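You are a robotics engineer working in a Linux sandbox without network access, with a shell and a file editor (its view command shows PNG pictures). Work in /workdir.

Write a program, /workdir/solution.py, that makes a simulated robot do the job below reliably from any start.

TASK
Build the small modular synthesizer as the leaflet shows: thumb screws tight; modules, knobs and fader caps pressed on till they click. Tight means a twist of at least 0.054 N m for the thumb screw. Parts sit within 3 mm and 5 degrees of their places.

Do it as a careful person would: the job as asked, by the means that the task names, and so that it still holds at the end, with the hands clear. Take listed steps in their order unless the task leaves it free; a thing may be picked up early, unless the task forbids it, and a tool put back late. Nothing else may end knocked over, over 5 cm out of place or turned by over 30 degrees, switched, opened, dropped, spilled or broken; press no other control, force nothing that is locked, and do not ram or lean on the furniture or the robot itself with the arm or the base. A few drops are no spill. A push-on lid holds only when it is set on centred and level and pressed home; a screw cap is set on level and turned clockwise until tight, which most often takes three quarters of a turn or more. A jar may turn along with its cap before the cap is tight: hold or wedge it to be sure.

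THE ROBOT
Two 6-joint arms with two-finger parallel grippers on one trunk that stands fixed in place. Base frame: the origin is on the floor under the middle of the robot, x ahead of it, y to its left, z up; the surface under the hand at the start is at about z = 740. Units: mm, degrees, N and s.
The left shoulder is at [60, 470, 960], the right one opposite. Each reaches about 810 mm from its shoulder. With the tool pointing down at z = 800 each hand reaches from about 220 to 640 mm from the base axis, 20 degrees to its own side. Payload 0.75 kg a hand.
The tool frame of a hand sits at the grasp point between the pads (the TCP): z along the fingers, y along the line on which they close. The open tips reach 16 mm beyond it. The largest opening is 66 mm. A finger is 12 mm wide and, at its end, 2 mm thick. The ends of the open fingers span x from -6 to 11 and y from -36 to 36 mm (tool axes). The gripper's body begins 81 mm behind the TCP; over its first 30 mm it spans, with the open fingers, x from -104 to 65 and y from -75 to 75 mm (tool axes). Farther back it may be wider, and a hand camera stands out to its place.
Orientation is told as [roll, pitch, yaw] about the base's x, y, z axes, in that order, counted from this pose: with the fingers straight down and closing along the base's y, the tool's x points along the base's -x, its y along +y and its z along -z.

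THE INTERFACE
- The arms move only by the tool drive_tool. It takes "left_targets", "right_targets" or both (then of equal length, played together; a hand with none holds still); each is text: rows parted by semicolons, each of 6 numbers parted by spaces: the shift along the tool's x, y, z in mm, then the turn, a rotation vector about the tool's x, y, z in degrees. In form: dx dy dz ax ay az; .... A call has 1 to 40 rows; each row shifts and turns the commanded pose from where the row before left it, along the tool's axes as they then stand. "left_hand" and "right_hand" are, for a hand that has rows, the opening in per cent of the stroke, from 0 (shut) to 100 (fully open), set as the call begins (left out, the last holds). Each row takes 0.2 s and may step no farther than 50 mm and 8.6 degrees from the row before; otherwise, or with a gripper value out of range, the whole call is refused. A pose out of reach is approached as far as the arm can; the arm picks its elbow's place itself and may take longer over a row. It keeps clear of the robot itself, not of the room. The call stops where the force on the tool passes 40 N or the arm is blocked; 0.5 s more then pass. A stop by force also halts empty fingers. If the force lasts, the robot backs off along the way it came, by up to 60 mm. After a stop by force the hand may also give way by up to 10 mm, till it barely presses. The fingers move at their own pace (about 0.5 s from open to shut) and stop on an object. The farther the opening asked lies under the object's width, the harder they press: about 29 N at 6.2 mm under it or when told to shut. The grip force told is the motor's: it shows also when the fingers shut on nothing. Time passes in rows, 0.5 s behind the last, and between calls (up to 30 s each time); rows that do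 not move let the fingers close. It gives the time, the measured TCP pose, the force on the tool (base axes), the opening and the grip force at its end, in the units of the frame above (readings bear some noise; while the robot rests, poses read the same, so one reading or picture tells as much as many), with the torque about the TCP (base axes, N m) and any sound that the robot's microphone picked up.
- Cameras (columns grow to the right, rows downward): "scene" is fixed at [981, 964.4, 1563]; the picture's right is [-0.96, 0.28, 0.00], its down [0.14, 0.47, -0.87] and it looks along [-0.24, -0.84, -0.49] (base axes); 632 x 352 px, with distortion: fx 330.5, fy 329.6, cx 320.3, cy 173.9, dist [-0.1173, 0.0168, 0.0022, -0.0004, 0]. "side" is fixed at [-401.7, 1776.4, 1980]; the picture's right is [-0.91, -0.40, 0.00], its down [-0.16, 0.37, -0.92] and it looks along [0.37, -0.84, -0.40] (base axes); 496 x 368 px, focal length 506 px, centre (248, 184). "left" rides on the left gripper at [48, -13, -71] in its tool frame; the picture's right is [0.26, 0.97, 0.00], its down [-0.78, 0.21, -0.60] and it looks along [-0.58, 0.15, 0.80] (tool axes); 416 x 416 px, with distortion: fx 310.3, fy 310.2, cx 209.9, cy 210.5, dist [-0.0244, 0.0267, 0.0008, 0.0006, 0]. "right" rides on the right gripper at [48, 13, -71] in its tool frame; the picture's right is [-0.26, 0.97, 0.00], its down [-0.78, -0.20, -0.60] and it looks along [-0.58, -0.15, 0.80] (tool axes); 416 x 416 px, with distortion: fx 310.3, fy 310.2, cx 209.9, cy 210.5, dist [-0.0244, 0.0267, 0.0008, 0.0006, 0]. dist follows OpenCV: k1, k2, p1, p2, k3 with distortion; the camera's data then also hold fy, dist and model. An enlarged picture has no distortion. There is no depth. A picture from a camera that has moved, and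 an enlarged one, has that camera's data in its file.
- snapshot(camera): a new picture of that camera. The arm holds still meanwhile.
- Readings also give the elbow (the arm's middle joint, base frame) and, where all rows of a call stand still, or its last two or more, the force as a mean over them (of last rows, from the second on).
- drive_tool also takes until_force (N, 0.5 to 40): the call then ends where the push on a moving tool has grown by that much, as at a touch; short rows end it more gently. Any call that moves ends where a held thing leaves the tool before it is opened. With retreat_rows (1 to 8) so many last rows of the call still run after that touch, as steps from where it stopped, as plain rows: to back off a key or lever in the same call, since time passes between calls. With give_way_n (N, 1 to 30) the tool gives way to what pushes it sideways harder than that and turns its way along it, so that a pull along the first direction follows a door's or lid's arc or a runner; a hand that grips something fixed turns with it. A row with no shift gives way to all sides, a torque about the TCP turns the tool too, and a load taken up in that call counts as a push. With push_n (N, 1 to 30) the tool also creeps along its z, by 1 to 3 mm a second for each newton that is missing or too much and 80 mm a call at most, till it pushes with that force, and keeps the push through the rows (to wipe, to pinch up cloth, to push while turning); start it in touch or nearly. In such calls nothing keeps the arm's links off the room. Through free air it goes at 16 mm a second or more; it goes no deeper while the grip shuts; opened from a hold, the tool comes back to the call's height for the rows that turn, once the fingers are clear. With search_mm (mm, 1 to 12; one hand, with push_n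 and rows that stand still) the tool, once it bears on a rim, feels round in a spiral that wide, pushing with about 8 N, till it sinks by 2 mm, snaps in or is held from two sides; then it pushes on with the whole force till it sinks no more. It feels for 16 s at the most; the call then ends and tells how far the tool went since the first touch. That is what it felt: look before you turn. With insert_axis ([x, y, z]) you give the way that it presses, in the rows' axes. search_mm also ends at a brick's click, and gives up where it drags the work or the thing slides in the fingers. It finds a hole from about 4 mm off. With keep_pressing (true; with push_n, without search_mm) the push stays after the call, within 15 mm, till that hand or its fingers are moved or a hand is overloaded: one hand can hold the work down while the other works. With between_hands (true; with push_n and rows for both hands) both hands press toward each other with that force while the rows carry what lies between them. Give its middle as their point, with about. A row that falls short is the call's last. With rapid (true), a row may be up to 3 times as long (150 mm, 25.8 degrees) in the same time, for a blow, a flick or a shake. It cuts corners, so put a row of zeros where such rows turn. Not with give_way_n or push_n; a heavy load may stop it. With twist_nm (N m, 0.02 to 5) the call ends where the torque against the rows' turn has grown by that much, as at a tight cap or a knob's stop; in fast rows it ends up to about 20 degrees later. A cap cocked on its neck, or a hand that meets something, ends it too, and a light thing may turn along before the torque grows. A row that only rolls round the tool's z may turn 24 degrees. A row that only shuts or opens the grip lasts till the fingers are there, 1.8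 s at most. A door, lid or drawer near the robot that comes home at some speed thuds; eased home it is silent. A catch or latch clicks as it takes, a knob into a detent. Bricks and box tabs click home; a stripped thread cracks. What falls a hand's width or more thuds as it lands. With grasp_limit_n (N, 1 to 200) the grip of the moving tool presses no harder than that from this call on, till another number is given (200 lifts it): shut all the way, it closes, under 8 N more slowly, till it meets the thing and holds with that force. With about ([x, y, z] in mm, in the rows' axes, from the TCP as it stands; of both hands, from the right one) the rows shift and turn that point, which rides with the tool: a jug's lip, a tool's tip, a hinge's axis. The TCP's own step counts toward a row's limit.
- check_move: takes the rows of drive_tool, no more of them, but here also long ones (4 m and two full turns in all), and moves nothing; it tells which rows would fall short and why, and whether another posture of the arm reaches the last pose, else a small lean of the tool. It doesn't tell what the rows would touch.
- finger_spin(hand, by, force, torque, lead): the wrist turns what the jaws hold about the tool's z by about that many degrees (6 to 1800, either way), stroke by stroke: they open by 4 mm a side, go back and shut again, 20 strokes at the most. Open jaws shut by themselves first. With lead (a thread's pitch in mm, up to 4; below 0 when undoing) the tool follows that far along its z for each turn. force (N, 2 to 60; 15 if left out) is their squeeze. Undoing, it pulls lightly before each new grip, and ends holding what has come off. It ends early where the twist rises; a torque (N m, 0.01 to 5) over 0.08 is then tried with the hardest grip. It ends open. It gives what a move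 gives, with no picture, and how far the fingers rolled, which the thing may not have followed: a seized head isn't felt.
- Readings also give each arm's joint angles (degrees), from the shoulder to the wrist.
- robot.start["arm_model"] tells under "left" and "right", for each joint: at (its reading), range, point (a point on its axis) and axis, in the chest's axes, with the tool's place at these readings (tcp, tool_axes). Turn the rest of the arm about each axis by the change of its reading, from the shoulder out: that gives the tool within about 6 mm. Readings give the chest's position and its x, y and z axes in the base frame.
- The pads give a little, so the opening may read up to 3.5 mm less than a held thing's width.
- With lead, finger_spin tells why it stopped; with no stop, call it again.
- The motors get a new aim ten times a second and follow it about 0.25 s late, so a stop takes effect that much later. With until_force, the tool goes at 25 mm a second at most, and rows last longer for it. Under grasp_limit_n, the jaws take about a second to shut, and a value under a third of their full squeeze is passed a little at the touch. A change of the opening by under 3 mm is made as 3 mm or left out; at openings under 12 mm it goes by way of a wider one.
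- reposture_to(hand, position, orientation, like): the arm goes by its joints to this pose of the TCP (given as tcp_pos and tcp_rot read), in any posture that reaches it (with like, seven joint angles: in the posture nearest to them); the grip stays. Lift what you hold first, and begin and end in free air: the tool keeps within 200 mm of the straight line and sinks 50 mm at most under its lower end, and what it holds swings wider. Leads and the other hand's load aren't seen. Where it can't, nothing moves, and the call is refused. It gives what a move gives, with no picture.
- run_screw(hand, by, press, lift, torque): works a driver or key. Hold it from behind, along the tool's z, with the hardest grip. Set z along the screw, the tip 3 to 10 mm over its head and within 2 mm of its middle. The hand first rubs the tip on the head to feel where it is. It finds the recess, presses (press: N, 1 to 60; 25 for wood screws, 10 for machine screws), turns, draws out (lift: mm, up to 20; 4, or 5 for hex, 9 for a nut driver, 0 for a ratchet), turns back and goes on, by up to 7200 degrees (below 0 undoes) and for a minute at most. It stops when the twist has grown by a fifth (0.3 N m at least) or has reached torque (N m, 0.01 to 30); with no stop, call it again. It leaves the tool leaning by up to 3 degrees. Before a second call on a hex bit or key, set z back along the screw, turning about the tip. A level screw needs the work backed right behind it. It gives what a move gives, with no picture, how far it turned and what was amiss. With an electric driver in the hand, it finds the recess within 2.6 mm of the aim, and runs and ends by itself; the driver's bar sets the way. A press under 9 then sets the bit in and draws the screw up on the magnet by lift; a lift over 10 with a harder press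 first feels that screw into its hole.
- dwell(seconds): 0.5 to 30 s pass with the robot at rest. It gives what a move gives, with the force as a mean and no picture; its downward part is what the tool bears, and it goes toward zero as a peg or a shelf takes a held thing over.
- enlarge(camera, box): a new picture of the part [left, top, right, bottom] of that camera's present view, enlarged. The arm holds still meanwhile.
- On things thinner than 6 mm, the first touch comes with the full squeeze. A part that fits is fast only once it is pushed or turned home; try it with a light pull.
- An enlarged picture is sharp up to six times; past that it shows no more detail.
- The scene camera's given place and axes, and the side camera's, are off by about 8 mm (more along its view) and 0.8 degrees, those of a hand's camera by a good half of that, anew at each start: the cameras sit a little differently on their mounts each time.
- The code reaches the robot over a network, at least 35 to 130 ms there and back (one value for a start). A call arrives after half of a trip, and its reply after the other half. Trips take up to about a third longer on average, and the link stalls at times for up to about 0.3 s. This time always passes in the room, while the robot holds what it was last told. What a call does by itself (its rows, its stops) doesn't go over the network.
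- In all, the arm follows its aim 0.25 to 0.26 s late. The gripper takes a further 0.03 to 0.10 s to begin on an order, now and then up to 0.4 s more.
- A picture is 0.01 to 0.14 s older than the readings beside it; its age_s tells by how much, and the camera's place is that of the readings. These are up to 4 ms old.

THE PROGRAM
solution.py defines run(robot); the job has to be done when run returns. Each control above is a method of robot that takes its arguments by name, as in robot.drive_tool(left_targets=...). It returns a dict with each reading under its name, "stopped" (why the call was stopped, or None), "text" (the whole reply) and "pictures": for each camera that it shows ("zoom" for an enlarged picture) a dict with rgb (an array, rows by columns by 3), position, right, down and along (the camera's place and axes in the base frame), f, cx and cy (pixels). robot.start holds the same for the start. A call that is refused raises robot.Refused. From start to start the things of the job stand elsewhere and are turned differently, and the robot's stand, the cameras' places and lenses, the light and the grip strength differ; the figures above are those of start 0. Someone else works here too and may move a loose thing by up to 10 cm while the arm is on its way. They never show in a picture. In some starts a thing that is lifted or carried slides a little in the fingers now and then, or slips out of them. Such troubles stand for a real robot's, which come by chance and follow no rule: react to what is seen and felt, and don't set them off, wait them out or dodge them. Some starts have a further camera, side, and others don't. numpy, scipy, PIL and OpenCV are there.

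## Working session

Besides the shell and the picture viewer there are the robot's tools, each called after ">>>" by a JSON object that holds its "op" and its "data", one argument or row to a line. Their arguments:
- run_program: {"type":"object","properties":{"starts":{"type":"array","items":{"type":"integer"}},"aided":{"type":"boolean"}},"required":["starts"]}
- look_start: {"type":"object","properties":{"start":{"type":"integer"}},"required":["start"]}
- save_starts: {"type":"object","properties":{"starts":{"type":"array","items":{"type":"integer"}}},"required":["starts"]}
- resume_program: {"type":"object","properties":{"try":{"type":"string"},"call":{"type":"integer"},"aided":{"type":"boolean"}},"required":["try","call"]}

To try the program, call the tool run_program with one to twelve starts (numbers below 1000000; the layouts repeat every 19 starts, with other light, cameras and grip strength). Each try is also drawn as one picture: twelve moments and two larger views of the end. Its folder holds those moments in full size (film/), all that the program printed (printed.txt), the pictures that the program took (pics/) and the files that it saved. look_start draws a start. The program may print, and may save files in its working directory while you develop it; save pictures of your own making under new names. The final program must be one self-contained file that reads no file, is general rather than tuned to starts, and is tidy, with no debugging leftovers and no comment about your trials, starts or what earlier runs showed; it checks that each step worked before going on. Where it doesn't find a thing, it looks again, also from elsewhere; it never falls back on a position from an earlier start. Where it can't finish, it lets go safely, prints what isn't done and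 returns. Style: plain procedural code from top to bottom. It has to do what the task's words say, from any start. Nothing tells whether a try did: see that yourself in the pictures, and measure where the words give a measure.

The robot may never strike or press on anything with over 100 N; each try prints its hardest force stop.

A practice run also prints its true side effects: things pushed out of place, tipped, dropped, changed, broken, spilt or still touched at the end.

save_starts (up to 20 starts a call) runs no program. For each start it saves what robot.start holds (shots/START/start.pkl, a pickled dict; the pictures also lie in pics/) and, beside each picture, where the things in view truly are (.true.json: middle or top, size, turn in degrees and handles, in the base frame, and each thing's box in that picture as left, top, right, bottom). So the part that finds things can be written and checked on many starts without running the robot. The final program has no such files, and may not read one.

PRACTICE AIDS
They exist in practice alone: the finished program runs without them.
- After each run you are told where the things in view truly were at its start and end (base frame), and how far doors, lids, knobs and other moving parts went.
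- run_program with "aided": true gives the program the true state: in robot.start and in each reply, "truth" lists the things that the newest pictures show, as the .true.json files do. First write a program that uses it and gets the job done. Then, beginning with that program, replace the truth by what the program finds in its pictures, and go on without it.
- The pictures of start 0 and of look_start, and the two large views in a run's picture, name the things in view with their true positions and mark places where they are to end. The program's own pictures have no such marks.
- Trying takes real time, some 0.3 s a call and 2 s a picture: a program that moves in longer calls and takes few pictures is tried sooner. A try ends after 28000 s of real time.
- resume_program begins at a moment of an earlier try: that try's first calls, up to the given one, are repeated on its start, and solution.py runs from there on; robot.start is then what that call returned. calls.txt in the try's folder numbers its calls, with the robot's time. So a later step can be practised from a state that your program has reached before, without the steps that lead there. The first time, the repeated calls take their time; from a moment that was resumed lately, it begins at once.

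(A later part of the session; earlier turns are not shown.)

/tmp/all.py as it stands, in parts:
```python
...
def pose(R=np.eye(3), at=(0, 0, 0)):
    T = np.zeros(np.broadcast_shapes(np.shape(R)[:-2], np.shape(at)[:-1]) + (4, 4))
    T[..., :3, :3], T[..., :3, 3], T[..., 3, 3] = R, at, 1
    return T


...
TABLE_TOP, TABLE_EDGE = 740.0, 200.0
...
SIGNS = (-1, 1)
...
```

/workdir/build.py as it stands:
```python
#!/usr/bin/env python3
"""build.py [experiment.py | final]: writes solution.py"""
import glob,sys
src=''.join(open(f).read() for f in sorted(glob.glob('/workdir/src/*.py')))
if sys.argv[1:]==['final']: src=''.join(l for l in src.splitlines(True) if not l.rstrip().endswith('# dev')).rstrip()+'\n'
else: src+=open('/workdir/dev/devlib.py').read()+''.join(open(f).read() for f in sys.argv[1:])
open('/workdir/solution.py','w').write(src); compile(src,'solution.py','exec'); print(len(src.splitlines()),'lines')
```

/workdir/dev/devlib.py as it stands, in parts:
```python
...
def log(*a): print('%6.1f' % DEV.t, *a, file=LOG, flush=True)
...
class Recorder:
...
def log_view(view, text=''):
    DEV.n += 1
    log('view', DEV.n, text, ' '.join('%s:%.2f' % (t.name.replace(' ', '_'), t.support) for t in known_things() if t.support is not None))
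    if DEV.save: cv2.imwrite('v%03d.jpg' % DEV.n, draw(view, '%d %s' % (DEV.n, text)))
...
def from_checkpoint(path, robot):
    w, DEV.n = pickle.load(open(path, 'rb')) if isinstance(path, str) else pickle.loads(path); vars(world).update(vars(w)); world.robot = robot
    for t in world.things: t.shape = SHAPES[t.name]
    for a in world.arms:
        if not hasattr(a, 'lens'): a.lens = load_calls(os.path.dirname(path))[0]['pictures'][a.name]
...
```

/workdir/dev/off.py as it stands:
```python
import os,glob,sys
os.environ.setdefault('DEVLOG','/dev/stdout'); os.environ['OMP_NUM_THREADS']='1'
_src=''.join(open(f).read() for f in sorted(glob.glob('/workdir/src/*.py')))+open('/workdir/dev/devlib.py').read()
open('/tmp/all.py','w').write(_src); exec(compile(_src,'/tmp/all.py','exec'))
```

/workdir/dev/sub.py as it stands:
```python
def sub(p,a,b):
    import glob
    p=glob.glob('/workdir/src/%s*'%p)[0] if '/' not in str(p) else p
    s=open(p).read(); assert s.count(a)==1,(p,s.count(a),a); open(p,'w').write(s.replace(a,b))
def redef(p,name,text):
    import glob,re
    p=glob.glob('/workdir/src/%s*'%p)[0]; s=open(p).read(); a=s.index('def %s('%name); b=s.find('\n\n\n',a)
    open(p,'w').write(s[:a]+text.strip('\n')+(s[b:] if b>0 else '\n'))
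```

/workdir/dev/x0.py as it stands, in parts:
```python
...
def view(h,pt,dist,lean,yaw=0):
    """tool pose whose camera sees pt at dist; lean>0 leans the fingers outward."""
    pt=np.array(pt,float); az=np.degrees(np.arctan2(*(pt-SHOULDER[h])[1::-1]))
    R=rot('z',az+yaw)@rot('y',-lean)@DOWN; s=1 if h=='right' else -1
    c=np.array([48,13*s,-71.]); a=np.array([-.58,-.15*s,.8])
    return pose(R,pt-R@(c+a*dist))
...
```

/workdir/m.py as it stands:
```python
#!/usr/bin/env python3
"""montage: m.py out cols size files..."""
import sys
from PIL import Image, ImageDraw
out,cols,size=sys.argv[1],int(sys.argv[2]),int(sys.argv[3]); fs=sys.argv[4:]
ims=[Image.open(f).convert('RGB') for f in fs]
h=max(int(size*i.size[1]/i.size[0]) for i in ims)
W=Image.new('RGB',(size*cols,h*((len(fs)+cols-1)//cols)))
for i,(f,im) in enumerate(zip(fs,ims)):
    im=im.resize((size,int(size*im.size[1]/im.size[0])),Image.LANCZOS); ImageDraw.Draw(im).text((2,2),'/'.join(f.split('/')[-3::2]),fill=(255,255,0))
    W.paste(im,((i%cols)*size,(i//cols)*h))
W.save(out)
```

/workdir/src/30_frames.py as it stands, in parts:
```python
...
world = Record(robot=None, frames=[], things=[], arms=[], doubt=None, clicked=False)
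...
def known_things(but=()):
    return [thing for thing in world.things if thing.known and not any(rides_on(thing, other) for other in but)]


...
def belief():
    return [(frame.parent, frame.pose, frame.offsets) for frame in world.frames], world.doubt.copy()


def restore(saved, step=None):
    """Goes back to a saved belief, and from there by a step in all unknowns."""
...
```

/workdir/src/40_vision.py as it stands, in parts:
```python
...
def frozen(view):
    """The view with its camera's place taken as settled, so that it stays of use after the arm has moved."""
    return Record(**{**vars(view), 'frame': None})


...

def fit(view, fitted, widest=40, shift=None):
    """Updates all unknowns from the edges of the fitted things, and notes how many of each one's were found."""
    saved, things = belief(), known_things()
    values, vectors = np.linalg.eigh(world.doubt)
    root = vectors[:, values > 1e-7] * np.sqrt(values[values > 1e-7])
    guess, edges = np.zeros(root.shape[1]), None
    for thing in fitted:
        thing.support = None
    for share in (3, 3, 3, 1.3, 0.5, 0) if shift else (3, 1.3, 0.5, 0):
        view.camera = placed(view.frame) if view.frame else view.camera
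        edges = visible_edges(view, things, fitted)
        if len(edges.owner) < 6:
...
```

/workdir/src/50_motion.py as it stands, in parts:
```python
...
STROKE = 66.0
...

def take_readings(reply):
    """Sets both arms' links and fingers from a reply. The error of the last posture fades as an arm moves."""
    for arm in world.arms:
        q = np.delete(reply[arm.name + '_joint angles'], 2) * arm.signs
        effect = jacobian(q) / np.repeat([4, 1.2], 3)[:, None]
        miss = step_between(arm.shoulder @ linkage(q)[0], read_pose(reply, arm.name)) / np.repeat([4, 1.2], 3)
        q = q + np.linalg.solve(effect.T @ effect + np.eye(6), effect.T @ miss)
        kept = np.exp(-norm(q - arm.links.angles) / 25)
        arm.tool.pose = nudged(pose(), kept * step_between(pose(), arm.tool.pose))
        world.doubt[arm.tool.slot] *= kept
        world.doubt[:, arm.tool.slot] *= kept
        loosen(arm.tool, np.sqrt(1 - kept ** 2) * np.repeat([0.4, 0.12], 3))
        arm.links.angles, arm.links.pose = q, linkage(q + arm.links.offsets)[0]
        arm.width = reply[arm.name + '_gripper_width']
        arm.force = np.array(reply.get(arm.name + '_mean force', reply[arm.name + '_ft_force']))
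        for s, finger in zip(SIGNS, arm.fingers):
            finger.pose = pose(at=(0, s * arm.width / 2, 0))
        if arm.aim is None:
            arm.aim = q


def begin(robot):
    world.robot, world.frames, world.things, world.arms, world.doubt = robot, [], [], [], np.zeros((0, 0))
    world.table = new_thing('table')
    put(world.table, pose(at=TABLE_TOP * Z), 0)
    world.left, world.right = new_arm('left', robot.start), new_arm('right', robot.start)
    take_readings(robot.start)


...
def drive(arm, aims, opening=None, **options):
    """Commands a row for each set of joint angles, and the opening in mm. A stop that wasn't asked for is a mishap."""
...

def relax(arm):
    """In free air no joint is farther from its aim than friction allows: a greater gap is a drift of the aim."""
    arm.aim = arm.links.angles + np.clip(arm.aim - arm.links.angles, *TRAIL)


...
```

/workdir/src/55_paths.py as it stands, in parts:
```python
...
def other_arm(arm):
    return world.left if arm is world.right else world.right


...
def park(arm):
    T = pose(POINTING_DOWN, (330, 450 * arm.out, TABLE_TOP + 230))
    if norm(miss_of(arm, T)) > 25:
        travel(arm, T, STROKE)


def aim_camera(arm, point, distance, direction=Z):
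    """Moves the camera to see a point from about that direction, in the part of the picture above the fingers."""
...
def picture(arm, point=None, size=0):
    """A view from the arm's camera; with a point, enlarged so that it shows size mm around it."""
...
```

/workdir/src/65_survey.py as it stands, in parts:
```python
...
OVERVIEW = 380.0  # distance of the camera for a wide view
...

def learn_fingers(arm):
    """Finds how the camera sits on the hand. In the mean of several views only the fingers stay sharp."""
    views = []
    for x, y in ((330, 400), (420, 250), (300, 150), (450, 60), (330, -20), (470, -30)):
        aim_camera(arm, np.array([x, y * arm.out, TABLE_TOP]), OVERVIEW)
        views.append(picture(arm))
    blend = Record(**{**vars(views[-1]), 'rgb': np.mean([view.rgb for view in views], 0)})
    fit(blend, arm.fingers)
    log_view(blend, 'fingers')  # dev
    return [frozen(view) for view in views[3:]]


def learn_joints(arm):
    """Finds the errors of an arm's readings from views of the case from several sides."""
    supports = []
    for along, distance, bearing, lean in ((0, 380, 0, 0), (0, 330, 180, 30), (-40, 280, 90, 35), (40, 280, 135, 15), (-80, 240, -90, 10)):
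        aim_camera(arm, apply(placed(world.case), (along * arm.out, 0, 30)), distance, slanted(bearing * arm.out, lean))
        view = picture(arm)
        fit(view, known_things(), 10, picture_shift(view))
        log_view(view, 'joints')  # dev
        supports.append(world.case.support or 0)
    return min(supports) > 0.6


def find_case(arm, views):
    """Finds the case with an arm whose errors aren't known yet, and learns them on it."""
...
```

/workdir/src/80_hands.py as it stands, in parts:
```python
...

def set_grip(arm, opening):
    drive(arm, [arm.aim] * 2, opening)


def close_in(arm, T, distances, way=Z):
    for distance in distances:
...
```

```bash
cd /workdir; cat > dev/lg <<'E'
#!/bin/bash
# lg RUN [pattern]
grep -E "${2:-STEP|plan|GRIP|LAID|PECK|LEFT|PRESSED|STROKE|MISHAP|FAILED|DOUBT|work pose|fits}" /workdir/runs/$1*/log.txt | cut -c1-${3:-210}; grep -A30 CRASH /workdir/runs/$1*/log.txt | tail -12
E
chmod +x dev/lg; dev/lg 023
```

```text
   0.0 STEP 0 cheek case
   0.0 plan cheek [ 443.3 -249.7  772.4] yaw 0.2 tilt 0.5 cost 0.1 checks 9 r [ 443. -250.  772.] lean 0/0 op 13 > r [455. -95. 771.] lean 0/0 op 13
 251.2 GRIP cheek 14.9 16 [-0.35 -0.14  1.09]
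 270.5 PECK cheek [0. 0. 0.] [ 0.29  0.79 14.86 -0.22  1.06  0.09] [-1. -2. 12.]
 284.5 PECK cheek [0. 0. 0.] [-0.83  0.61 -1.91 -0.14  1.12  0.07] [-7. -8. 15.]
 288.6 LEFT cheek [-0.5  -0.86 -1.48 -0.04 -0.39  0.19] False
 296.7 PRESSED False right [-0.2   0.48 -1.37] [ 6.02  4.49 15.21]
 299.4 STEP 1 cheek case
 299.4 plan cheek [ 502.8 -251.4  772.7] yaw -0.5 tilt 1.4 cost 2.1 checks 8 r [ 503. -251.  773.] lean 1/-0 op 13 > r [280.  45. 763.] lean 0/0 op 13 > l [280.  45. 763.] lean 0/0 op 13 > l [465. 188. 771.] le
 315.5 GRIP cheek 15.2 16 [-0.66 -1.21  1.07]
 329.4 LAID [ 0.3   2.02 -1.1   1.69  0.29 -0.07]
 333.5 plan cheek [280.2  47.9 761.6] yaw -0.3 tilt 2.1 cost 0.1 checks 6 l [280.  48. 762.] lean 2/-0 op 13 > l [465. 188. 771.] lean 0/-0 op 13
 347.9 GRIP cheek 15.2 16 [-0.    0.81 -1.38]
 366.6 PECK cheek [0. 0. 0.] [ 1.17  0.72 12.47  0.8  -0.92  0.02] [ 0. -1.  8.]
 370.6 LEFT cheek [-3.56 -0.56 -0.66 -0.63 -0.35 -1.75] False
 370.6 MISHAP the cheek isn't on its seat
 376.0 plan cheek [466.2 194.2 770.1] yaw -94.1 tilt 0.8 cost 1.2 checks 111 l [466. 194. 770.] lean 1/-0 op 13 > l [467. 191. 771.] lean 0/-0 op 13
 385.1 GRIP cheek 15.2 16 [-0.31  3.27 -4.71]
 397.6 PECK cheek [0. 0. 0.] [-2.87  1.62 22.99  0.54 -0.95  0.04] [-5.  6. 14.]
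 404.1 PECK cheek [0. 0. 0.] [-1.69  0.69 22.85 -0.24 -0.58  0.27] [-5.  8. 13.]
 405.4 HOLD DOUBTED
 411.3 PECK cheek [0. 0. 0.] [ 7.12 -5.33 22.64  0.02 -0.   -0.22] [-1. -1. 10.]
 412.4 HOLD DOUBTED
 417.9 PECK cheek [1.2 0.  0. ] [ 3.45 -1.27 22.11  0.05 -0.02  0.28] [-8.  4.  9.]
 419.1 HOLD DOUBTED
 424.8 PECK cheek [-1.07  0.9   0.  ] [-1.43  1.66 22.19  0.22  0.3   0.07] [ 2. -0.  9.]
 426.0 HOLD DOUBTED
 438.7 PECK cheek [ 0.28 -1.58  0.  ] [ 0.94 -0.88  3.59  0.82  0.62 -0.04] [-9.  5. 15.]
 442.6 LEFT cheek [ 1.02 -0.37 -0.09  0.07  0.21  0.38] False
 448.4 PRESSED False left [-0.76  0.37 -6.56] [ 1.32 -0.97 13.83]
 451.0 STEP 2 red module case
 451.0 work pose 6.703261770122687 [326.76  40.7  739.88] -73.7730398366391 []
 490.0 plan red module [330.6 335.8 776.9] yaw 0.2 tilt 0.1 cost 0.0 checks 2 l [331. 336. 777.] lean 0/0 op 13 > l [312. 139. 786.] lean 0/-0 op 13
 499.3 GRIP red module 11.2 10.4 [-0.52  0.66 -0.85]
 514.0 PECK red module [0. 0. 0.] [ 0.18  0.23 12.89 -0.32  0.25 -0.36] [-6.  6. 10.]
 519.9 PECK red module [0. 0. 0.] [-0.87  0.56 12.87 -0.56  0.55 -0.51] [-4.  3. 10.]
 529.7 PECK red module [0. 0. 0.] [-0.45 -0.03 13.   -0.48  0.28 -0.37] [-6.  6. 10.]
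 537.7 PECK red module [1.2 0.  0. ] [ 0.75  0.22 12.74 -0.41 -0.2   0.07] [-8.  9. 13.]
 544.7 PECK red module [-1.07  0.9   0.  ] [-1.02  1.5  12.62  0.08  0.58 -0.11] [ 2. -4. 11.]
 554.0 PECK red module [ 0.28 -1.58  0.  ] [ 0.97 -1.29  2.28 -0.09 -0.02 -0.18] [-2.  3.  8.]
 557.9 LEFT red module [-0.08  0.37  1.45 -0.97 -0.08 -0.32] False
 569.4 PRESSED False left [-1.55  1.29 -6.75] [-0.71  1.5  28.38]
 585.1 PRESSED True left [-1.18  0.58 -6.34] [-0.94  0.99 34.98]
 587.7 STEP 3 blue module case
 587.7 plan blue module [466.2 340.  776.5] yaw -0.1 tilt 0.5 cost 0.0 checks 2 l [466. 340. 777.] lean 0/0 op 13 > l [328.  85. 786.] lean 0/-0 op 13
 596.5 GRIP blue module 11.2 10.4 [0.37 0.19 0.3 ]
 608.2 PECK blue module [0. 0. 0.] [ 0.47  0.48 13.12  0.58 -0.42  0.  ] [-7.  7.  8.]
 613.7 PECK blue module [0. 0. 0.] [ 2.    1.38 13.09 -0.02 -0.43  0.28] [ 6. -7.  8.]
 624.6 PECK blue module [0. 0. 0.] [ 0.65  0.56 13.07 -0.25 -0.39 -0.16] [-1.  3. 13.]
 631.2 PECK blue module [1.2 0.  0. ] [ 1.41  0.46 13.19 -0.56 -0.43 -0.04] [-3.  4.  9.]
 641.0 PECK blue module [-1.07  0.9   0.  ] [-0.23  1.55 13.43 -0.3  -0.5   0.13] [-3.  3. 10.]
 655.4 PECK blue module [ 0.28 -1.58  0.  ] [ 0.47 -1.56  0.4  -0.09 -0.32 -0.23] [-5.  6. 12.]
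 659.5 LEFT blue module [-0.19  0.37  0.86 -0.88 -0.22  0.28] False
 669.9 PRESSED False left [ 0.53 -0.8  -6.71] [-1.51  1.72 28.27]
 685.6 PRESSED False left [-1.76  1.71 -6.84] [ 4.54 -6.71 34.11]
 688.3 MISHAP the blue module isn't fast
 697.6 fits blue module s0.84 a0.80 [328.  85. 787.] tilt 0 hz 12 hx -75 | s0.44 a0.59 [336.  84. 771.] tilt 20 hz -168 hx -72
 697.6 plan blue module [328.3  85.2 787.1] yaw -75.2 tilt 0.3 cost 0.0 checks 2 l [328.  85. 787.] lean 0/-0 op 13 > l [328.  85. 786.] lean 0/-0 op 13
 708.7 GRIP blue module 11.2 10.4 [ 1.29  1.76 -0.41]
 722.4 PECK blue module [0. 0. 0.] [ 1.3   0.97 12.84  0.22 -0.55 -0.17] [-5.  5. 10.]
 730.1 PECK blue module [0. 0. 0.] [ 0.63  0.27 12.52  0.34 -0.1  -0.31] [-6.  8. 14.]
 739.0 PECK blue module [0. 0. 0.] [ 1.38  1.26 12.87  0.34 -0.22 -0.03] [-2.  4. 15.]
 745.8 PECK blue module [1.2 0.  0. ] [ 3.09  0.9  13.05  0.57  0.06  0.17] [-2.  2.  8.]
 756.7 PECK blue module [-1.07  0.9   0.  ] [-0.6   1.44 12.97  0.98  0.23 -0.04] [-4.  5. 14.]
 768.7 PECK blue module [ 0.28 -1.58  0.  ] [ 0.25 -1.19  1.13  0.03  0.23 -0.24] [-8. 12. 17.]
 772.8 LEFT blue module [ 0.   -0.31  1.25 -0.85 -0.12  0.67] False
 784.6 PRESSED False left [-0.75  0.27 -6.71] [-2.59  2.09 32.25]
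 799.2 PRESSED False left [-2.01  1.17 -6.91] [ 3.77 -5.01 33.59]
 801.8 MISHAP the blue module isn't fast
 811.2 fits blue module s0.85 a0.80 [329.  85. 787.] tilt 0 hz 29 hx -76 | s0.40 a0.63 [329.  85. 788.] tilt 3 hz -96 hx 105
 811.2 plan blue module [329.1  84.9 787. ] yaw -75.6 tilt 0.4 cost 0.0 checks 2 l [329.  85. 787.] lean 0/-0 op 13 > l [329.  85. 786.] lean 0/-0 op 13
 821.0 GRIP blue module 11.2 10.4 [ 2.73 -0.03  0.58]
 832.7 PECK blue module [0. 0. 0.] [ 0.96  0.47 12.49  0.54 -0.94  0.13] [-6.  9. 14.]
 842.5 PECK blue module [0. 0. 0.] [ 0.22  0.15 12.24  0.93  0.01 -0.17] [-4.  5. 11.]
 849.3 PECK blue module [0. 0. 0.] [-0.48 -0.58 12.82  1.17  0.27 -0.22] [-4.  4.  9.]
 857.9 PECK blue module [1.2 0.  0. ] [ 2.01  1.13 13.24  0.48 -0.14  0.16] [ 4. -3. 10.]
 864.6 PECK blue module [-1.07  0.9   0.  ] [-0.02  1.45 14.47 -0.14 -0.55  0.06] [-7.  8. 11.]
 875.4 PECK blue module [ 0.28 -1.58  0.  ] [-0.4  -0.9   2.13 -0.64 -0.57 -0.14] [-3.  5.  9.]
 879.5 LEFT blue module [-0.47 -0.64  1.92 -0.8   0.16 -0.02] False
 889.7 PRESSED False left [-0.75  0.12 -6.93] [ 0.5  -0.22 28.12]
 904.4 PRESSED False left [-1.73  0.39 -6.83] [-0.36  1.16 33.17]
 907.0 MISHAP the blue module isn't fast
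 912.0 FAILED blue module
 912.0 STEP 4 yellow module case
 912.0 plan yellow module [530.2 340.  776.1] yaw -0.0 tilt 0.3 cost 0.0 checks 2 l [530. 340. 776.] lean 0/0 op 13 > l [341.  38. 786.] lean 0/-0 op 13
 920.6 GRIP yellow module 11.2 10.4 [-0.61  1.39 -0.45]
 936.5 PECK yellow module [0. 0. 0.] [ 1.1   1.01 11.9   0.84 -0.44 -0.12] [ 3. -4. 12.]
 949.6 PECK yellow module [0. 0. 0.] [ 0.57 -0.84 -0.14  0.67 -0.65 -0.56] [ 1. -2. 11.]
 953.7 LEFT yellow module [ 0.57  0.12  1.23 -0.84 -0.13  0.64] False
 966.8 PRESSED False left [ 1.03 -1.28 -6.8 ] [  7.83 -11.    31.75]
 980.2 PRESSED False left [-1.03  0.95 -6.51] [ 5.46 -7.71 35.33]
 982.9 STEP 5 green module case
 982.9 plan green module [261.5 336.1 777. ] yaw 0.5 tilt 0.4 cost 0.3 checks 2 l [261. 336. 777.] lean 0/0 op 13 > l [353.  -9. 785.] lean 0/-0 op 13
 993.0 GRIP green module 11.2 10.4 [ 0.73  0.11 -0.38]
1010.8 PECK green module [0. 0. 0.] [ 0.06 -0.13 -0.14 -0.12 -0.81 -0.24] [  8. -12.  10.]
1014.9 LEFT green module [ 0.51  0.25  0.74 -0.71 -0.2   0.28] False
1026.3 PRESSED False left [-1.24  1.89 -6.58] [-5.25  7.68 28.36]
1042.5 MISHAP stopped in row 3 (left hand): the force on the tool passed its limit at 44 N (the readings are from after the stop); the commanded pose is now the measured one
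1063.3 PRESSED False left [-1.23  1.36 -6.41] [ 6.3  -8.94 30.15]
1079.0 PRESSED False left [ 0.35  0.11 -6.4 ] [  9.74 -14.13  34.33]
1082.1 MISHAP the green module isn't fast
1096.4 fits green module s0.94 a0.68 [352.  -9. 786.] tilt 0 hz 107 hx -75 | s0.30 a0.39 [355.  -6. 779.] tilt 13 hz 17 hx 110
1096.4 plan green module [352.3  -9.3 786.4] yaw -74.6 tilt 0.4 cost 0.1 checks 2 r [352.  -9. 786.] lean 0/0 op 13 > r [353.  -9. 785.] lean 0/-0 op 13
1110.7 GRIP green module 11.2 10.4 [-0.15 -0.66  1.6 ]
1125.6 PECK green module [0. 0. 0.] [-0.54  0.1  -0.63  1.16  0.24  0.06] [ 7.  9. 10.]
1129.7 LEFT green module [ 0.75 -0.68  0.8   0.38  0.04  0.7 ] False
1143.7 PRESSED False right [-1.68 -1.54 -0.66] [-1.81 -2.01 28.88]
1161.8 PRESSED True right [-0.08 -0.36 -0.38] [-4.3  -6.09 32.13]
1164.7 STEP 6 white module case
1164.7 plan white module [401.6 339.7 777.4] yaw 0.3 tilt 0.4 cost 2.3 checks 2 l [402. 340. 777.] lean 10/0 op 13 > l [364. -57. 786.] lean 10/-0 op 13
1178.7 GRIP white module 11.2 10.4 [-0.35  1.08 -0.4 ]
1192.0 PECK white module [0. 0. 0.] [ 0.14 -0.61 12.01  1.13 -0.19 -0.02] [  9. -14.  10.]
1200.6 PECK white module [0. 0. 0.] [ 0.43  1.22 13.52 -0.63 -0.21 -0.16] [ 1. -0.  9.]
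1204.2 PECK white module [0. 0. 0.] [ 0.09  0.67 14.69 -0.93  0.13 -0.1 ] [ 5. -7.  8.]
1209.6 PECK white module [1.2 0.  0. ] [ 2.    0.3  14.86 -1.05 -0.07  0.01] [ 5. -7. 10.]
1220.4 PECK white module [-1.07  0.9   0.  ] [ 1.47  2.   13.95 -0.44  0.3  -0.29] [ 5. -6. 13.]
1226.9 PECK white module [ 0.28 -1.58  0.  ] [ 0.11  0.27 15.36 -1.66  0.55 -0.56] [-9. 15.  8.]
1233.6 PECK white module [0.9  1.56 0.  ] [ 1.25  1.93 13.72 -0.    1.13 -0.17] [-9. 14. 10.]
1240.3 PECK white module [-1.88 -0.68  0.  ] [ 2.19  0.82 14.24 -0.45 -0.06 -0.23] [-6.  8. 15.]
1247.2 PECK white module [ 2.07 -0.75  0.  ] [ 5.91  1.9  14.95 -1.14 -0.75 -0.09] [ 7. -7. 17.]
1253.6 PECK white module [-1.2   2.08  0.  ] [ 4.24  1.65 14.54  0.41  0.78 -0.31] [  9. -14.  15.]
1260.1 PECK white module [-0.45 -2.56  0.  ] [ 3.79  2.1  16.69 -1.41 -0.39 -0.1 ] [ 12. -13.  20.]
1261.1 MISHAP the white module doesn't go in
1272.3 LAID [ 0.58  0.14  1.86 -0.83  0.64  0.01]
1277.5 plan white module [403.8 339.9 779.6] yaw 0.2 tilt 1.4 cost 2.6 checks 2 l [404. 340. 780.] lean 9/-1 op 13 > l [364. -58. 785.] lean 10/-0 op 13
1285.8 GRIP white module 11.2 10.4 [ 0.66 -0.27  0.81]
  File "solution.py", line 848, in way_is_clear
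    path = tool_at(arm, np.array(spaced(corners, 20)))
                                 ~~~~~~^^^^^^^^^^^^^
  File "solution.py", line 740, in spaced
    count = 12 * max(norm(steps[:, :3, 3], axis=1).max() / stride, norm(turn_of(steps), axis=1).max() / min(8.2, stride / 3))
                                                                        ~~~~~~~^^^^^^^
  File "solution.py", line 38, in turn_of
    return Rotation.from_matrix(R[..., :3, :3]).as_rotvec(degrees=True)
           ~~~~~~~~~~~~~~~~~~~~^^^^^^^^^^^^^^^^
  File "scipy/spatial/transform/_rotation.pyx", line 1159, in scipy.spatial.transform._rotation.Rotation.from_matrix
    u, s, vh = gufunc(a, signature=signature)
```

```bash
cd /workdir
grep -E 'fingers|^ *[0-9.]+ (left|right) \[' runs/013_start19/log.txt runs/013_start26/log.txt runs/013_start36/log.txt | cut -c1-200; grep -B3 -A3 'GRIP red' runs/023_start19/log.txt | cut -c1-200;  grep -E 'view' runs/023_start19/log.txt | sed -n '10,32p' | cut -c1-150
```

```text
runs/013_start19/log.txt:  12.9 view 1 fingers finger_-1:0.77 finger_1:0.96
runs/013_start19/log.txt:  95.4 view 29 fingers finger_-1:0.94 finger_1:1.00 case:0.79 red_module:0.74 blue_module:0.81 yellow_module:0.67 green_module:0.89 white_module:0.90
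runs/013_start19/log.txt: 235.7 left [-0.07  0.4  -0.42  2.21  0.39  1.03] [ 0.22  1.54  8.25  0.17  0.09 -0.  ]
runs/013_start19/log.txt: 235.7 right [ 0.55 -0.08  0.34 -1.26  0.28  3.81] [8.94 4.81 0.41 0.2  0.01 0.  ]
runs/013_start26/log.txt:  12.5 view 1 fingers finger_-1:1.00 finger_1:1.00
runs/013_start26/log.txt:  89.6 view 29 fingers finger_-1:1.00 finger_1:1.00 case:0.93 red_module:0.73 blue_module:0.82 green_module:0.89 white_module:0.94 holder:0.54
runs/013_start26/log.txt: 232.4 left [-0.02 -0.4   0.4  -1.11 -1.64  2.09] [-0.25  0.08 -0.61 -0.06 -0.05  0.  ]
runs/013_start26/log.txt: 232.4 right [ 0.52  0.45 -0.08 -3.28  0.57  1.52] [-1.92  3.28 -0.34 -0.07 -0.4  -0.  ]
runs/013_start36/log.txt:  12.3 view 1 fingers finger_-1:0.74 finger_1:0.88
runs/013_start36/log.txt:  96.0 view 29 fingers finger_-1:0.86 finger_1:0.81 case:0.87 red_module:0.38 blue_module:0.81 yellow_module:0.80 green_module:0.82 white_module:0.83
runs/013_start36/log.txt: 365.1 left [ 0.7   0.16 -0.35 -1.04  3.2   0.58] [-14.26  -4.63   8.44   0.02   0.19   0.  ]
runs/013_start36/log.txt: 365.1 right [ 1.67 -0.16  0.48 -5.55 -1.68  0.48] [-26.8   -1.21  -1.    -0.1   -0.23  -0.  ]
 497.0    . l 2 [332.7 390.9 792.3] lag [ 0.01  0.49 -0.07  0.53 -0.23 -0.83] F [-2.  0.  4.] w 22.9 0.0
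 498.1    . l 2 [332.5 391.7 782.9] lag [ 0.03  0.37  0.02  0.14 -0.4  -0.01] F [-9.  3. 10.] w 22.9 0.1
 499.3    . l 2 [333.2 391.2 783.1] lag [ 0.19  0.41  0.02 -0.08 -0.19  0.6 ] F [-4.  1. 10.] w 11.2 32.7
 499.3 GRIP red module 11.2 10.4 [-0.52  0.66 -0.85]
 499.3 view 123 watch red_module:0.47 blue_module:0.88 white_module:0.85
 499.3        red module [333.2 337.7 776.8] yaw 0.3 tilt 0.7 in tool [  0.36 -53.     6.85] [ 0.02  0.   -1.  ]
 501.2    . l 5 [333.6 391.3 822.5] lag [-0.11 -1.08 -0.98  0.02  1.    0.34] F [ 0.  1. -8.] w 11.2 33.2
 333.5 view 103 watch finger_-1:1.00 case:0.92 red_module:0.62 green_module:0.67 white_module:0.53 cheek:0.82
 342.1 view 104 watch board:0.90 cheek:0.88 red_knob:0.91 blue_knob:0.82 white_knob:0.84 cap:1.00
 347.9 view 105 watch board:0.84 cheek:0.52 blue_knob:1.00 white_knob:0.69
 353.6 view 106 watch finger_1:0.00 case:0.86 blue_module:0.92 yellow_module:0.83 cheek:0.53
 357.1 view 107 watch case:0.84 blue_module:0.92 yellow_module:0.63 cheek:0.57
 370.6 view 108 watch finger_1:0.36 case:0.84 blue_module:0.92 yellow_module:0.70 cheek:0.84
 379.0 view 109 watch finger_-1:0.26 case:0.83 blue_module:0.94 yellow_module:0.82 cheek:0.84
 385.1 view 110 watch case:0.82 cheek:0.55
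 388.1 view 111 watch case:0.20 blue_module:0.91 yellow_module:0.57 cheek:0.48
 392.0 view 112 watch case:0.51 blue_module:0.91 yellow_module:0.78 cheek:0.45
 398.6 view 113 watch case:0.50 blue_module:0.88 yellow_module:0.63 cheek:0.39
 405.4 view 114 watch case:0.62 blue_module:0.85 yellow_module:0.72 cheek:0.33
 412.4 view 115 watch finger_1:0.17 case:0.56 blue_module:0.90 yellow_module:0.61 cheek:0.38
 419.1 view 116 watch case:0.51 blue_module:0.89 yellow_module:0.62 cheek:0.31
 426.0 view 117 watch case:0.90 blue_module:0.89 yellow_module:0.65 cheek:0.28
 442.6 view 118 watch case:0.86 blue_module:0.92 yellow_module:0.83 cheek:0.91
 452.4 view 119 watch case:0.86 blue_module:0.93 yellow_module:0.87 cheek:0.91
 460.8 view 120 watch case:0.93 board:0.90 cheek:0.92
 490.0 view 121 look case:0.98 red_module:0.91 green_module:0.54 white_module:0.63 cheek:1.00 cheek:0.55
 493.2 view 122 watch red_module:0.82 blue_module:0.78 yellow_module:0.58 white_module:0.84
 499.3 view 123 watch red_module:0.47 blue_module:0.88 white_module:0.85
 504.6 view 124 watch case:0.83 red_module:0.48 board:0.71 cheek:0.81 cheek:0.53
 506.4 view 125 watch finger_-1:0.00 finger_1:0.00 case:0.85 red_module:0.50
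```

```bash
cd /workdir; python3 m.py v/a.png 3 520 runs/013_start19/v001.jpg runs/013_start19/v029.jpg runs/023_start19/v{103,106,108,125}.jpg; python3 - <<'E'
exec(open('/workdir/dev/off.py').read())
for run,tag in (('013_start19','survey'),('023_start19','s1'),('023_start19','s2'),('023_start19','s4'),('013_start26','survey'),('013_start36','survey')):
    from_checkpoint(f'/workdir/runs/{run}/cp_{tag}.pkl',None)
    print(run,tag,[(a.camera.pose[:3,3],np.sqrt(np.diag(world.doubt)[a.camera.slot])) for a in world.arms])
E
```

```text
013_start19 survey [(array([ 48.26, -11.67, -68.49]), array([0.08, 0.16, 0.14, 0.07, 0.06, 0.07])), (array([ 50.57,  13.68, -72.71]), array([0.08, 0.15, 0.13, 0.06, 0.05, 0.08]))]
023_start19 s1 [(array([ 48.26, -11.67, -68.49]), array([0.08, 0.16, 0.14, 0.07, 0.06, 0.07])), (array([ 50.46,  13.85, -72.8 ]), array([0.07, 0.11, 0.11, 0.04, 0.04, 0.06]))]
023_start19 s2 [(array([ 48.16, -11.55, -68.78]), array([0.07, 0.14, 0.13, 0.06, 0.05, 0.07])), (array([ 50.5,  13.8, -72.8]), array([0.06, 0.1 , 0.1 , 0.04, 0.03, 0.06]))]
023_start19 s4 [(array([ 48.1 , -11.61, -69.22]), array([0.06, 0.11, 0.11, 0.04, 0.04, 0.06])), (array([ 50.49,  13.79, -72.8 ]), array([0.06, 0.1 , 0.1 , 0.04, 0.03, 0.06]))]
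013_start26 survey [(array([ 49.94, -12.28, -75.45]), array([0.08, 0.15, 0.09, 0.07, 0.05, 0.05])), (array([ 48.47,  15.3 , -74.34]), array([0.07, 0.13, 0.09, 0.05, 0.05, 0.06]))]
013_start36 survey [(array([ 43.56, -12.13, -63.7 ]), array([0.08, 0.15, 0.12, 0.07, 0.07, 0.08])), (array([ 49.78,  13.57, -71.34]), array([0.07, 0.13, 0.09, 0.05, 0.04, 0.07]))]
```

View /workdir/v/a.png

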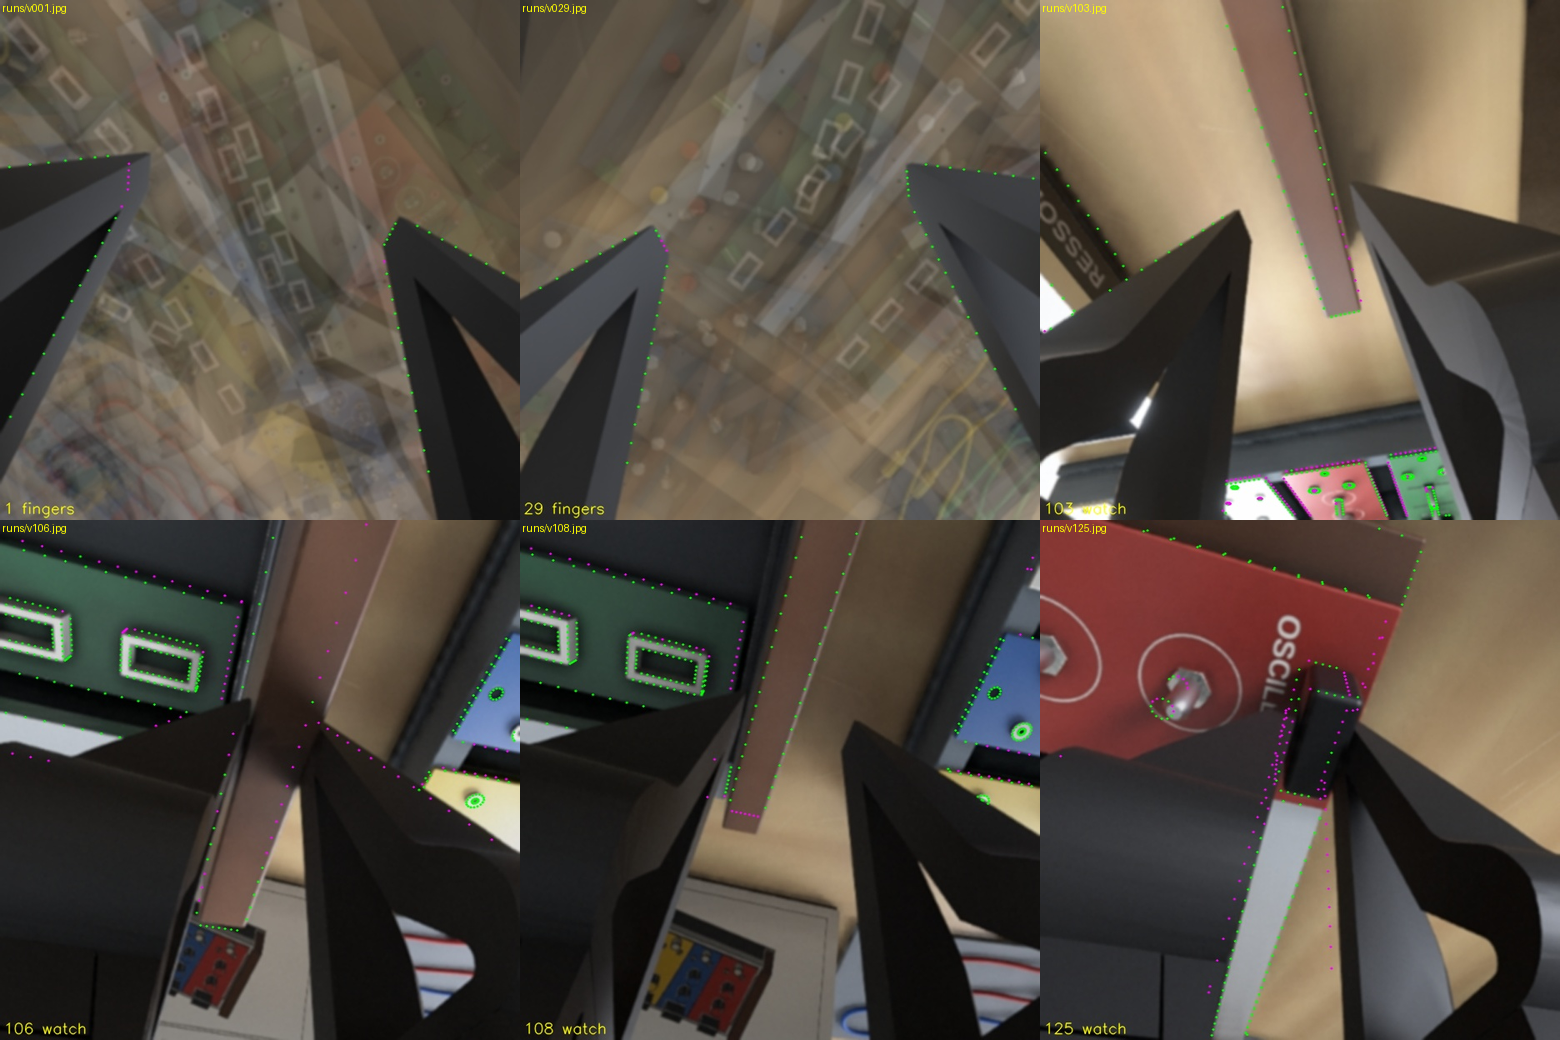

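```bash
cd /workdir; python3 - <<'E'
exec(open('dev/sub.py').read())
sub('50',"""        arm.width = reply[arm.name + '_gripper_width']
""","""        set_fingers(arm, reply[arm.name + '_gripper_width'])
""")
sub('50',"""        for s, finger in zip(SIGNS, arm.fingers):
            finger.pose = pose(at=(0, s * arm.width / 2, 0))
""","")
sub('50',"def take_readings",'''def set_fingers(arm, width):
    arm.width = width
    for s, finger in zip(SIGNS, arm.fingers):
        finger.pose = pose(at=(0, s * width / 2, 0))


def take_readings''')
redef('65','learn_fingers','''
def learn_fingers(arm):
    """Finds how the camera sits on the hand, from the fingers at two openings. In the mean of several views
    only they stay sharp. Gives some wide views of the table's middle."""
    wide, narrow = [], []
    for x, y in ((330, 400), (420, 250), (300, 150), (450, 60), (330, -20), (470, -30)):
        aim_camera(arm, np.array([x, y * arm.out, TABLE_TOP]), OVERVIEW)
        wide.append((picture(arm), arm.width))
        set_grip(arm, 20)
        narrow.append((picture(arm), arm.width))
    saved, fits = belief(), []
    for depth, shots in itertools.product((-8, -4, 0, 4, 8), ((wide, narrow), (narrow, wide))):
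        restore(saved)
        arm.camera.pose, support = arm.camera.pose @ pose(at=depth * Z), 0
        for views, widths in (zip(*shot) for shot in shots):
            set_fingers(arm, np.mean(widths))
            blend = Record(**{**vars(views[0]), 'rgb': np.mean([view.rgb for view in views], 0), 'fingers': {}})
            fit(blend, arm.fingers, things=[world.table, *arm.fingers])
            support += sum(finger.support or 0 for finger in arm.fingers)
        fits.append((support, belief()))
        log('fingers', arm.name, depth, round(support, 2), arm.camera.pose[:3, 3])  # dev
    restore(max(fits, key=lambda one: one[0])[1])
    set_fingers(arm, narrow[-1][1])
    return [frozen(view) for view, _ in wide[3:]]
''')
sub('40',"def fit(view, fitted, widest=40, shift=None):","def fit(view, fitted, widest=40, shift=None, things=None):")
sub('40',"""    saved, things = belief(), known_things()
    values""","""    saved, things = belief(), things or known_things()
    values""")
sub('80',"""def set_grip(arm, opening):
    drive(arm, [arm.aim] * 2, opening)


""","")
sub('50',"def relax","""def set_grip(arm, opening):
    drive(arm, [arm.aim] * 2, opening)


def relax""")
E
cat > /tmp/e.py <<'E'
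def run(robot):
    begin(Recorder(robot))
    for arm in world.arms:
        park(other_arm(arm)); learn_fingers(arm)
        for w in (40, 0):
            set_grip(arm, w); v = picture(arm); s = belief(); fit(v, arm.fingers, 3); log_view(v, 'check'); restore(s)
E
python3 build.py /tmp/e.py
```

```text
1906 lines
```

>>> {"op": "run_program", "data": {
  "starts": [19,36,24],
  "aided": true
}}

```text
start 19: the program ran to its end; ended at 51 s after 58 calls; force stops 0; side effects: none; picture: runs/024_start19/film.png
truly, at the start (base frame, mm): small synthesizer case middle [456.0, 41.0, 762.0], turned -92.0 degrees; walnut cheek middle [438.0, -255.0, 772.0], turned 0.0 degrees; walnut cheek middle [498.0, -255.0, 772.0], turned 0.0 degrees; oscillator module middle [329.0, 330.0, 773.0], turned 0.0 degrees; filter module middle [462.0, 330.0, 773.0], turned 0.0 degrees; envelope module middle [526.0, 330.0, 773.0], turned 0.0 degrees; mixer module middle [260.0, 330.0, 773.0], turned 0.0 degrees; output module middle [398.0, 330.0, 773.0], turned 0.0 degrees; thumb screw middle [408.0, -211.0, 755.0], turned 62.0 degrees; thumb screw middle [352.0, -325.0, 755.0], turned 138.0 degrees; thumb screw middle [375.0, -255.0, 763.0], turned -90.0 degrees; thumb screw middle [375.0, -291.0, 763.0], turned -90.0 degrees; thumb screw middle [406.0, -294.0, 755.0], turned 37.0 degrees; red topped knob middle [265.0, -230.0, 757.0], turned -90.0 degrees; red topped knob middle [320.0, -280.0, 757.0], turned -90.0 degrees; blue topped knob middle [339.0, -368.0, 748.0], turned 80.0 degrees
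truly, at the end (base frame, mm): small synthesizer case middle [456.0, 41.0, 762.0], turned -92.0 degrees; walnut cheek middle [438.0, -255.0, 772.0], turned 0.0 degrees; walnut cheek middle [498.0, -255.0, 772.0], turned 0.0 degrees; oscillator module middle [329.0, 330.0, 773.0], turned 0.0 degrees; filter module middle [462.0, 330.0, 773.0], turned 0.0 degrees; envelope module middle [526.0, 330.0, 773.0], turned 0.0 degrees; mixer module middle [260.0, 330.0, 773.0], turned 0.0 degrees; output module middle [398.0, 330.0, 773.0], turned 0.0 degrees; red topped knob middle [265.0, -230.0, 757.0], turned -90.0 degrees; blue topped knob middle [320.0, -180.0, 757.0], turned -90.0 degrees; white topped knob middle [257.0, -169.0, 757.0], turned 148.0 degrees; green fader cap middle [320.0, -230.0, 757.0], turned -90.0 degrees; module holder middle [395.0, 330.0, 757.0], turned 0.0 degrees; synthesizer leaflet middle [707.0, 42.0, 873.0], turned -97.0 degrees; knob board middle [380.0, -255.0, 750.0], turned -90.0 degrees; red plug middle [671.0, 486.0, 751.0], turned 0.0 degrees

start 36: the program ran to its end; ended at 48 s after 58 calls; force stops 0; side effects: none; picture: runs/024_start36/film.png
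truly, at the start (base frame, mm): small synthesizer case middle [420.0, -11.0, 762.0], turned -97.0 degrees; walnut cheek middle [438.0, -305.0, 772.0], turned 0.0 degrees; walnut cheek middle [571.0, -286.0, 748.0], turned -9.0 degrees; oscillator module middle [329.0, 279.0, 773.0], turned 15.0 degrees; filter module middle [457.0, 314.0, 773.0], turned 15.0 degrees; envelope module middle [519.0, 330.0, 773.0], turned 15.0 degrees; mixer module middle [262.0, 261.0, 773.0], turned 15.0 degrees; output module middle [395.0, 297.0, 773.0], turned 15.0 degrees; thumb screw middle [403.0, -383.0, 755.0], turned 61.0 degrees; thumb screw middle [398.0, -300.0, 755.0], turned 42.0 degrees; thumb screw middle [400.0, -243.0, 755.0], turned 136.0 degrees; green fader cap middle [429.0, -421.0, 748.0], turned -95.0 degrees; knob board middle [380.0, -305.0, 750.0], turned -90.0 degrees; module holder middle [393.0, 296.0, 757.0], turned 15.0 degrees; yellow patch lead middle [691.0, -360.0, 748.0]; yellow plug middle [671.0, -466.0, 751.0], turned 0.0 degrees
truly, at the end (base frame, mm): small synthesizer case middle [420.0, -11.0, 762.0], turned -97.0 degrees; walnut cheek middle [438.0, -305.0, 772.0], turned 0.0 degrees; walnut cheek middle [571.0, -286.0, 748.0], turned -9.0 degrees; oscillator module middle [329.0, 279.0, 773.0], turned 15.0 degrees; filter module middle [457.0, 314.0, 773.0], turned 15.0 degrees; envelope module middle [519.0, 330.0, 773.0], turned 15.0 degrees; mixer module middle [262.0, 261.0, 773.0], turned 15.0 degrees; output module middle [395.0, 297.0, 773.0], turned 15.0 degrees; module holder middle [393.0, 296.0, 757.0], turned 15.0 degrees; synthesizer leaflet middle [706.0, -22.0, 873.0], turned -91.0 degrees; red plug middle [671.0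, 436.0, 751.0], turned 0.0 degrees; knob board middle [380.0, -305.0, 750.0], turned -90.0 degrees; red plug middle [711.0, 436.0, 751.0], turned 0.0 degrees; red patch lead middle [692.0, 330.0, 748.0]

start 24: the program ran to its end; ended at 48 s after 58 calls; force stops 0; side effects: none; picture: runs/024_start24/film.png
truly, at the start (base frame, mm): small synthesizer case middle [451.0, 83.0, 762.0], turned -80.0 degrees; walnut cheek middle [488.0, -205.0, 772.0], turned 0.0 degrees; walnut cheek middle [630.0, -243.0, 763.0], turned -20.0 degrees; oscillator module middle [385.0, 350.0, 773.0], turned 1.0 degrees; filter module middle [518.0, 353.0, 773.0], turned 1.0 degrees; envelope module middle [642.0, 443.0, 759.0], turned 179.0 degrees; mixer module middle [316.0, 348.0, 773.0], turned 1.0 degrees; output module middle [454.0, 351.0, 773.0], turned 1.0 degrees; thumb screw middle [425.0, -133.0, 763.0], turned -90.0 degrees; thumb screw middle [425.0, -169.0, 763.0], turned -90.0 degrees; thumb screw middle [425.0, -205.0, 763.0], turned -90.0 degrees; thumb screw middle [425.0, -241.0, 763.0], turned -90.0 degrees; thumb screw middle [425.0, -277.0, 763.0], turned -90.0 degrees; red topped knob middle [370.0, -230.0, 757.0], turned -90.0 degrees; blue topped knob middle [548.0, -318.0, 748.0], turned -4.0 degrees; blue topped knob middle [370.0, -130.0, 757.0], turned -90.0 degrees
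truly, at the end (base frame, mm): small synthesizer case middle [451.0, 83.0, 762.0], turned -80.0 degrees; walnut cheek middle [488.0, -205.0, 772.0], turned 0.0 degrees; walnut cheek middle [630.0, -243.0, 763.0], turned -20.0 degrees; oscillator module middle [385.0, 350.0, 773.0], turned 1.0 degrees; filter module middle [518.0, 353.0, 773.0], turned 1.0 degrees; envelope module middle [642.0, 443.0, 759.0], turned 179.0 degrees; mixer module middle [316.0, 348.0, 773.0], turned 1.0 degrees; output module middle [454.0, 351.0, 773.0], turned 1.0 degrees; thumb screw middle [425.0, -133.0, 763.0], turned -90.0 degrees; thumb screw middle [425.0, -169.0, 763.0], turned -90.0 degrees; blue topped knob middle [370.0, -130.0, 757.0], turned -90.0 degrees; white topped knob middle [315.0, -130.0, 757.0], turned -90.0 degrees; green fader cap middle [370.0, -180.0, 757.0], turned -90.0 degrees; module holder middle [451.0, 351.0, 757.0], turned 1.0 degrees; knob board middle [430.0, -205.0, 750.0], turned -90.0 degrees; synthesizer leaflet middle [782.0, 82.0, 873.0], turned -91.0 degrees
```

```bash
cd /workdir; for r in runs/024*; do grep -E 'fingers|check' $r/log.txt | cut -c8-80 | sed 's/fingers //' | paste - - ; done; python3 m.py v/a.png 4 390 runs/024_start19/v00?.jpg runs/024_start24/v00?.jpg
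```

```text
left -8 3.68 [ 49.88 -15.5  -74.94]	left -8 3.68 [ 49.86 -15.49 -74.96]
left -4 1.95 [ 47.59 -11.17 -68.83]	left -4 3.68 [ 49.85 -15.49 -74.95]
left 0 1.95 [ 47.57 -11.17 -68.84]	left 0 3.68 [ 49.85 -15.47 -74.95]
left 4 1.95 [ 47.56 -11.16 -68.84]	left 4 3.68 [ 49.85 -15.46 -74.93]
left 8 1.95 [ 47.53 -11.18 -68.84]	left 8 3.68 [ 49.85 -15.46 -74.91]
view 1 check finger_-1:0.31 finger_1:0.40	view 2 check finger_-1:0.08 finger_1:0.08
right -8 3.31 [ 50.35  13.97 -72.8 ]	right -8 3.31 [ 50.34  13.99 -72.8 ]
right -4 3.31 [ 50.35  13.97 -72.8 ]	right -4 3.31 [ 50.35  14.03 -72.77]
right 0 3.31 [ 50.34  13.97 -72.8 ]	right 0 3.31 [ 50.34  14.04 -72.76]
right 4 3.31 [ 50.33  13.96 -72.8 ]	right 4 3.31 [ 50.34  14.06 -72.74]
right 8 2.34 [ 45.53  14.22 -64.45]	right 8 3.46 [ 50.32  14.06 -72.75]
view 3 check finger_-1:0.08 finger_1:0.08 finger_-1:0.63 finger_1:0.39	view 4 check finger_-1:0.08 finger_1:0.08 finger_-1:0.00 finger_1:0.08
left -8 4.0 [ 43.3  -13.44 -61.43]	left -8 4.0 [ 43.3  -13.44 -61.42]
left -4 4.0 [ 43.29 -13.43 -61.42]	left -4 4.0 [ 43.29 -13.43 -61.42]
left 0 4.0 [ 43.29 -13.43 -61.42]	left 0 4.0 [ 43.28 -13.44 -61.43]
left 4 4.0 [ 43.29 -13.44 -61.42]	left 4 4.0 [ 43.28 -13.43 -61.43]
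left 8 4.0 [ 43.28 -13.43 -61.42]	left 8 4.0 [ 43.28 -13.42 -61.42]
view 1 check finger_-1:0.97 finger_1:0.64	view 2 check finger_-1:0.00 finger_1:0.08
right -8 4.0 [ 49.78  13.09 -71.93]	right -8 4.0 [ 49.77  13.07 -71.95]
right -4 4.0 [ 49.77  13.09 -71.93]	right -4 4.0 [ 49.77  13.06 -71.94]
right 0 4.0 [ 49.76  13.09 -71.93]	right 0 4.0 [ 49.77  13.06 -71.93]
right 4 4.0 [ 49.76  13.09 -71.93]	right 4 4.0 [ 49.77  13.05 -71.92]
right 8 4.0 [ 49.75  13.09 -71.92]	right 8 4.0 [ 49.76  13.05 -71.92]
view 3 check finger_-1:0.00 finger_1:0.08 finger_-1:0.83 finger_1:1.00	view 4 check finger_-1:0.00 finger_1:0.08 finger_-1:0.00 finger_1:0.00
left -8 3.92 [ 45.35 -16.25 -69.77]	left -8 4.0 [ 45.35 -16.25 -69.76]
left -4 3.92 [ 45.34 -16.25 -69.77]	left -4 4.0 [ 45.35 -16.26 -69.74]
left 0 1.77 [ 43.72 -11.6  -63.1 ]	left 0 4.0 [ 45.33 -16.25 -69.76]
left 4 1.7 [ 43.71 -11.55 -63.06]	left 4 4.0 [ 45.31 -16.23 -69.77]
left 8 1.7 [ 43.71 -11.53 -63.03]	left 8 4.0 [ 45.32 -16.22 -69.77]
view 1 check finger_-1:0.48 finger_1:0.54	view 2 check finger_-1:0.08 finger_1:0.08
right -8 3.54 [ 49.77  13.6  -71.67]	right -8 3.54 [ 49.76  13.56 -71.67]
right -4 3.54 [ 49.76  13.6  -71.67]	right -4 3.55 [ 49.71  13.79 -71.66]
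right 0 3.54 [ 49.75  13.61 -71.66]	right 0 2.9 [ 49.34  13.18 -70.26]
right 4 3.54 [ 49.74  13.61 -71.66]	right 4 2.9 [ 49.29  13.15 -70.17]
right 8 1.94 [ 44.75  13.68 -62.44]	right 8 2.81 [ 49.3   13.22 -70.19]
view 3 check finger_-1:0.08 finger_1:0.08 finger_-1:0.50 finger_1:0.37	view 4 check finger_-1:0.08 finger_1:0.08 finger_-1:0.15 finger_1:0.00
```

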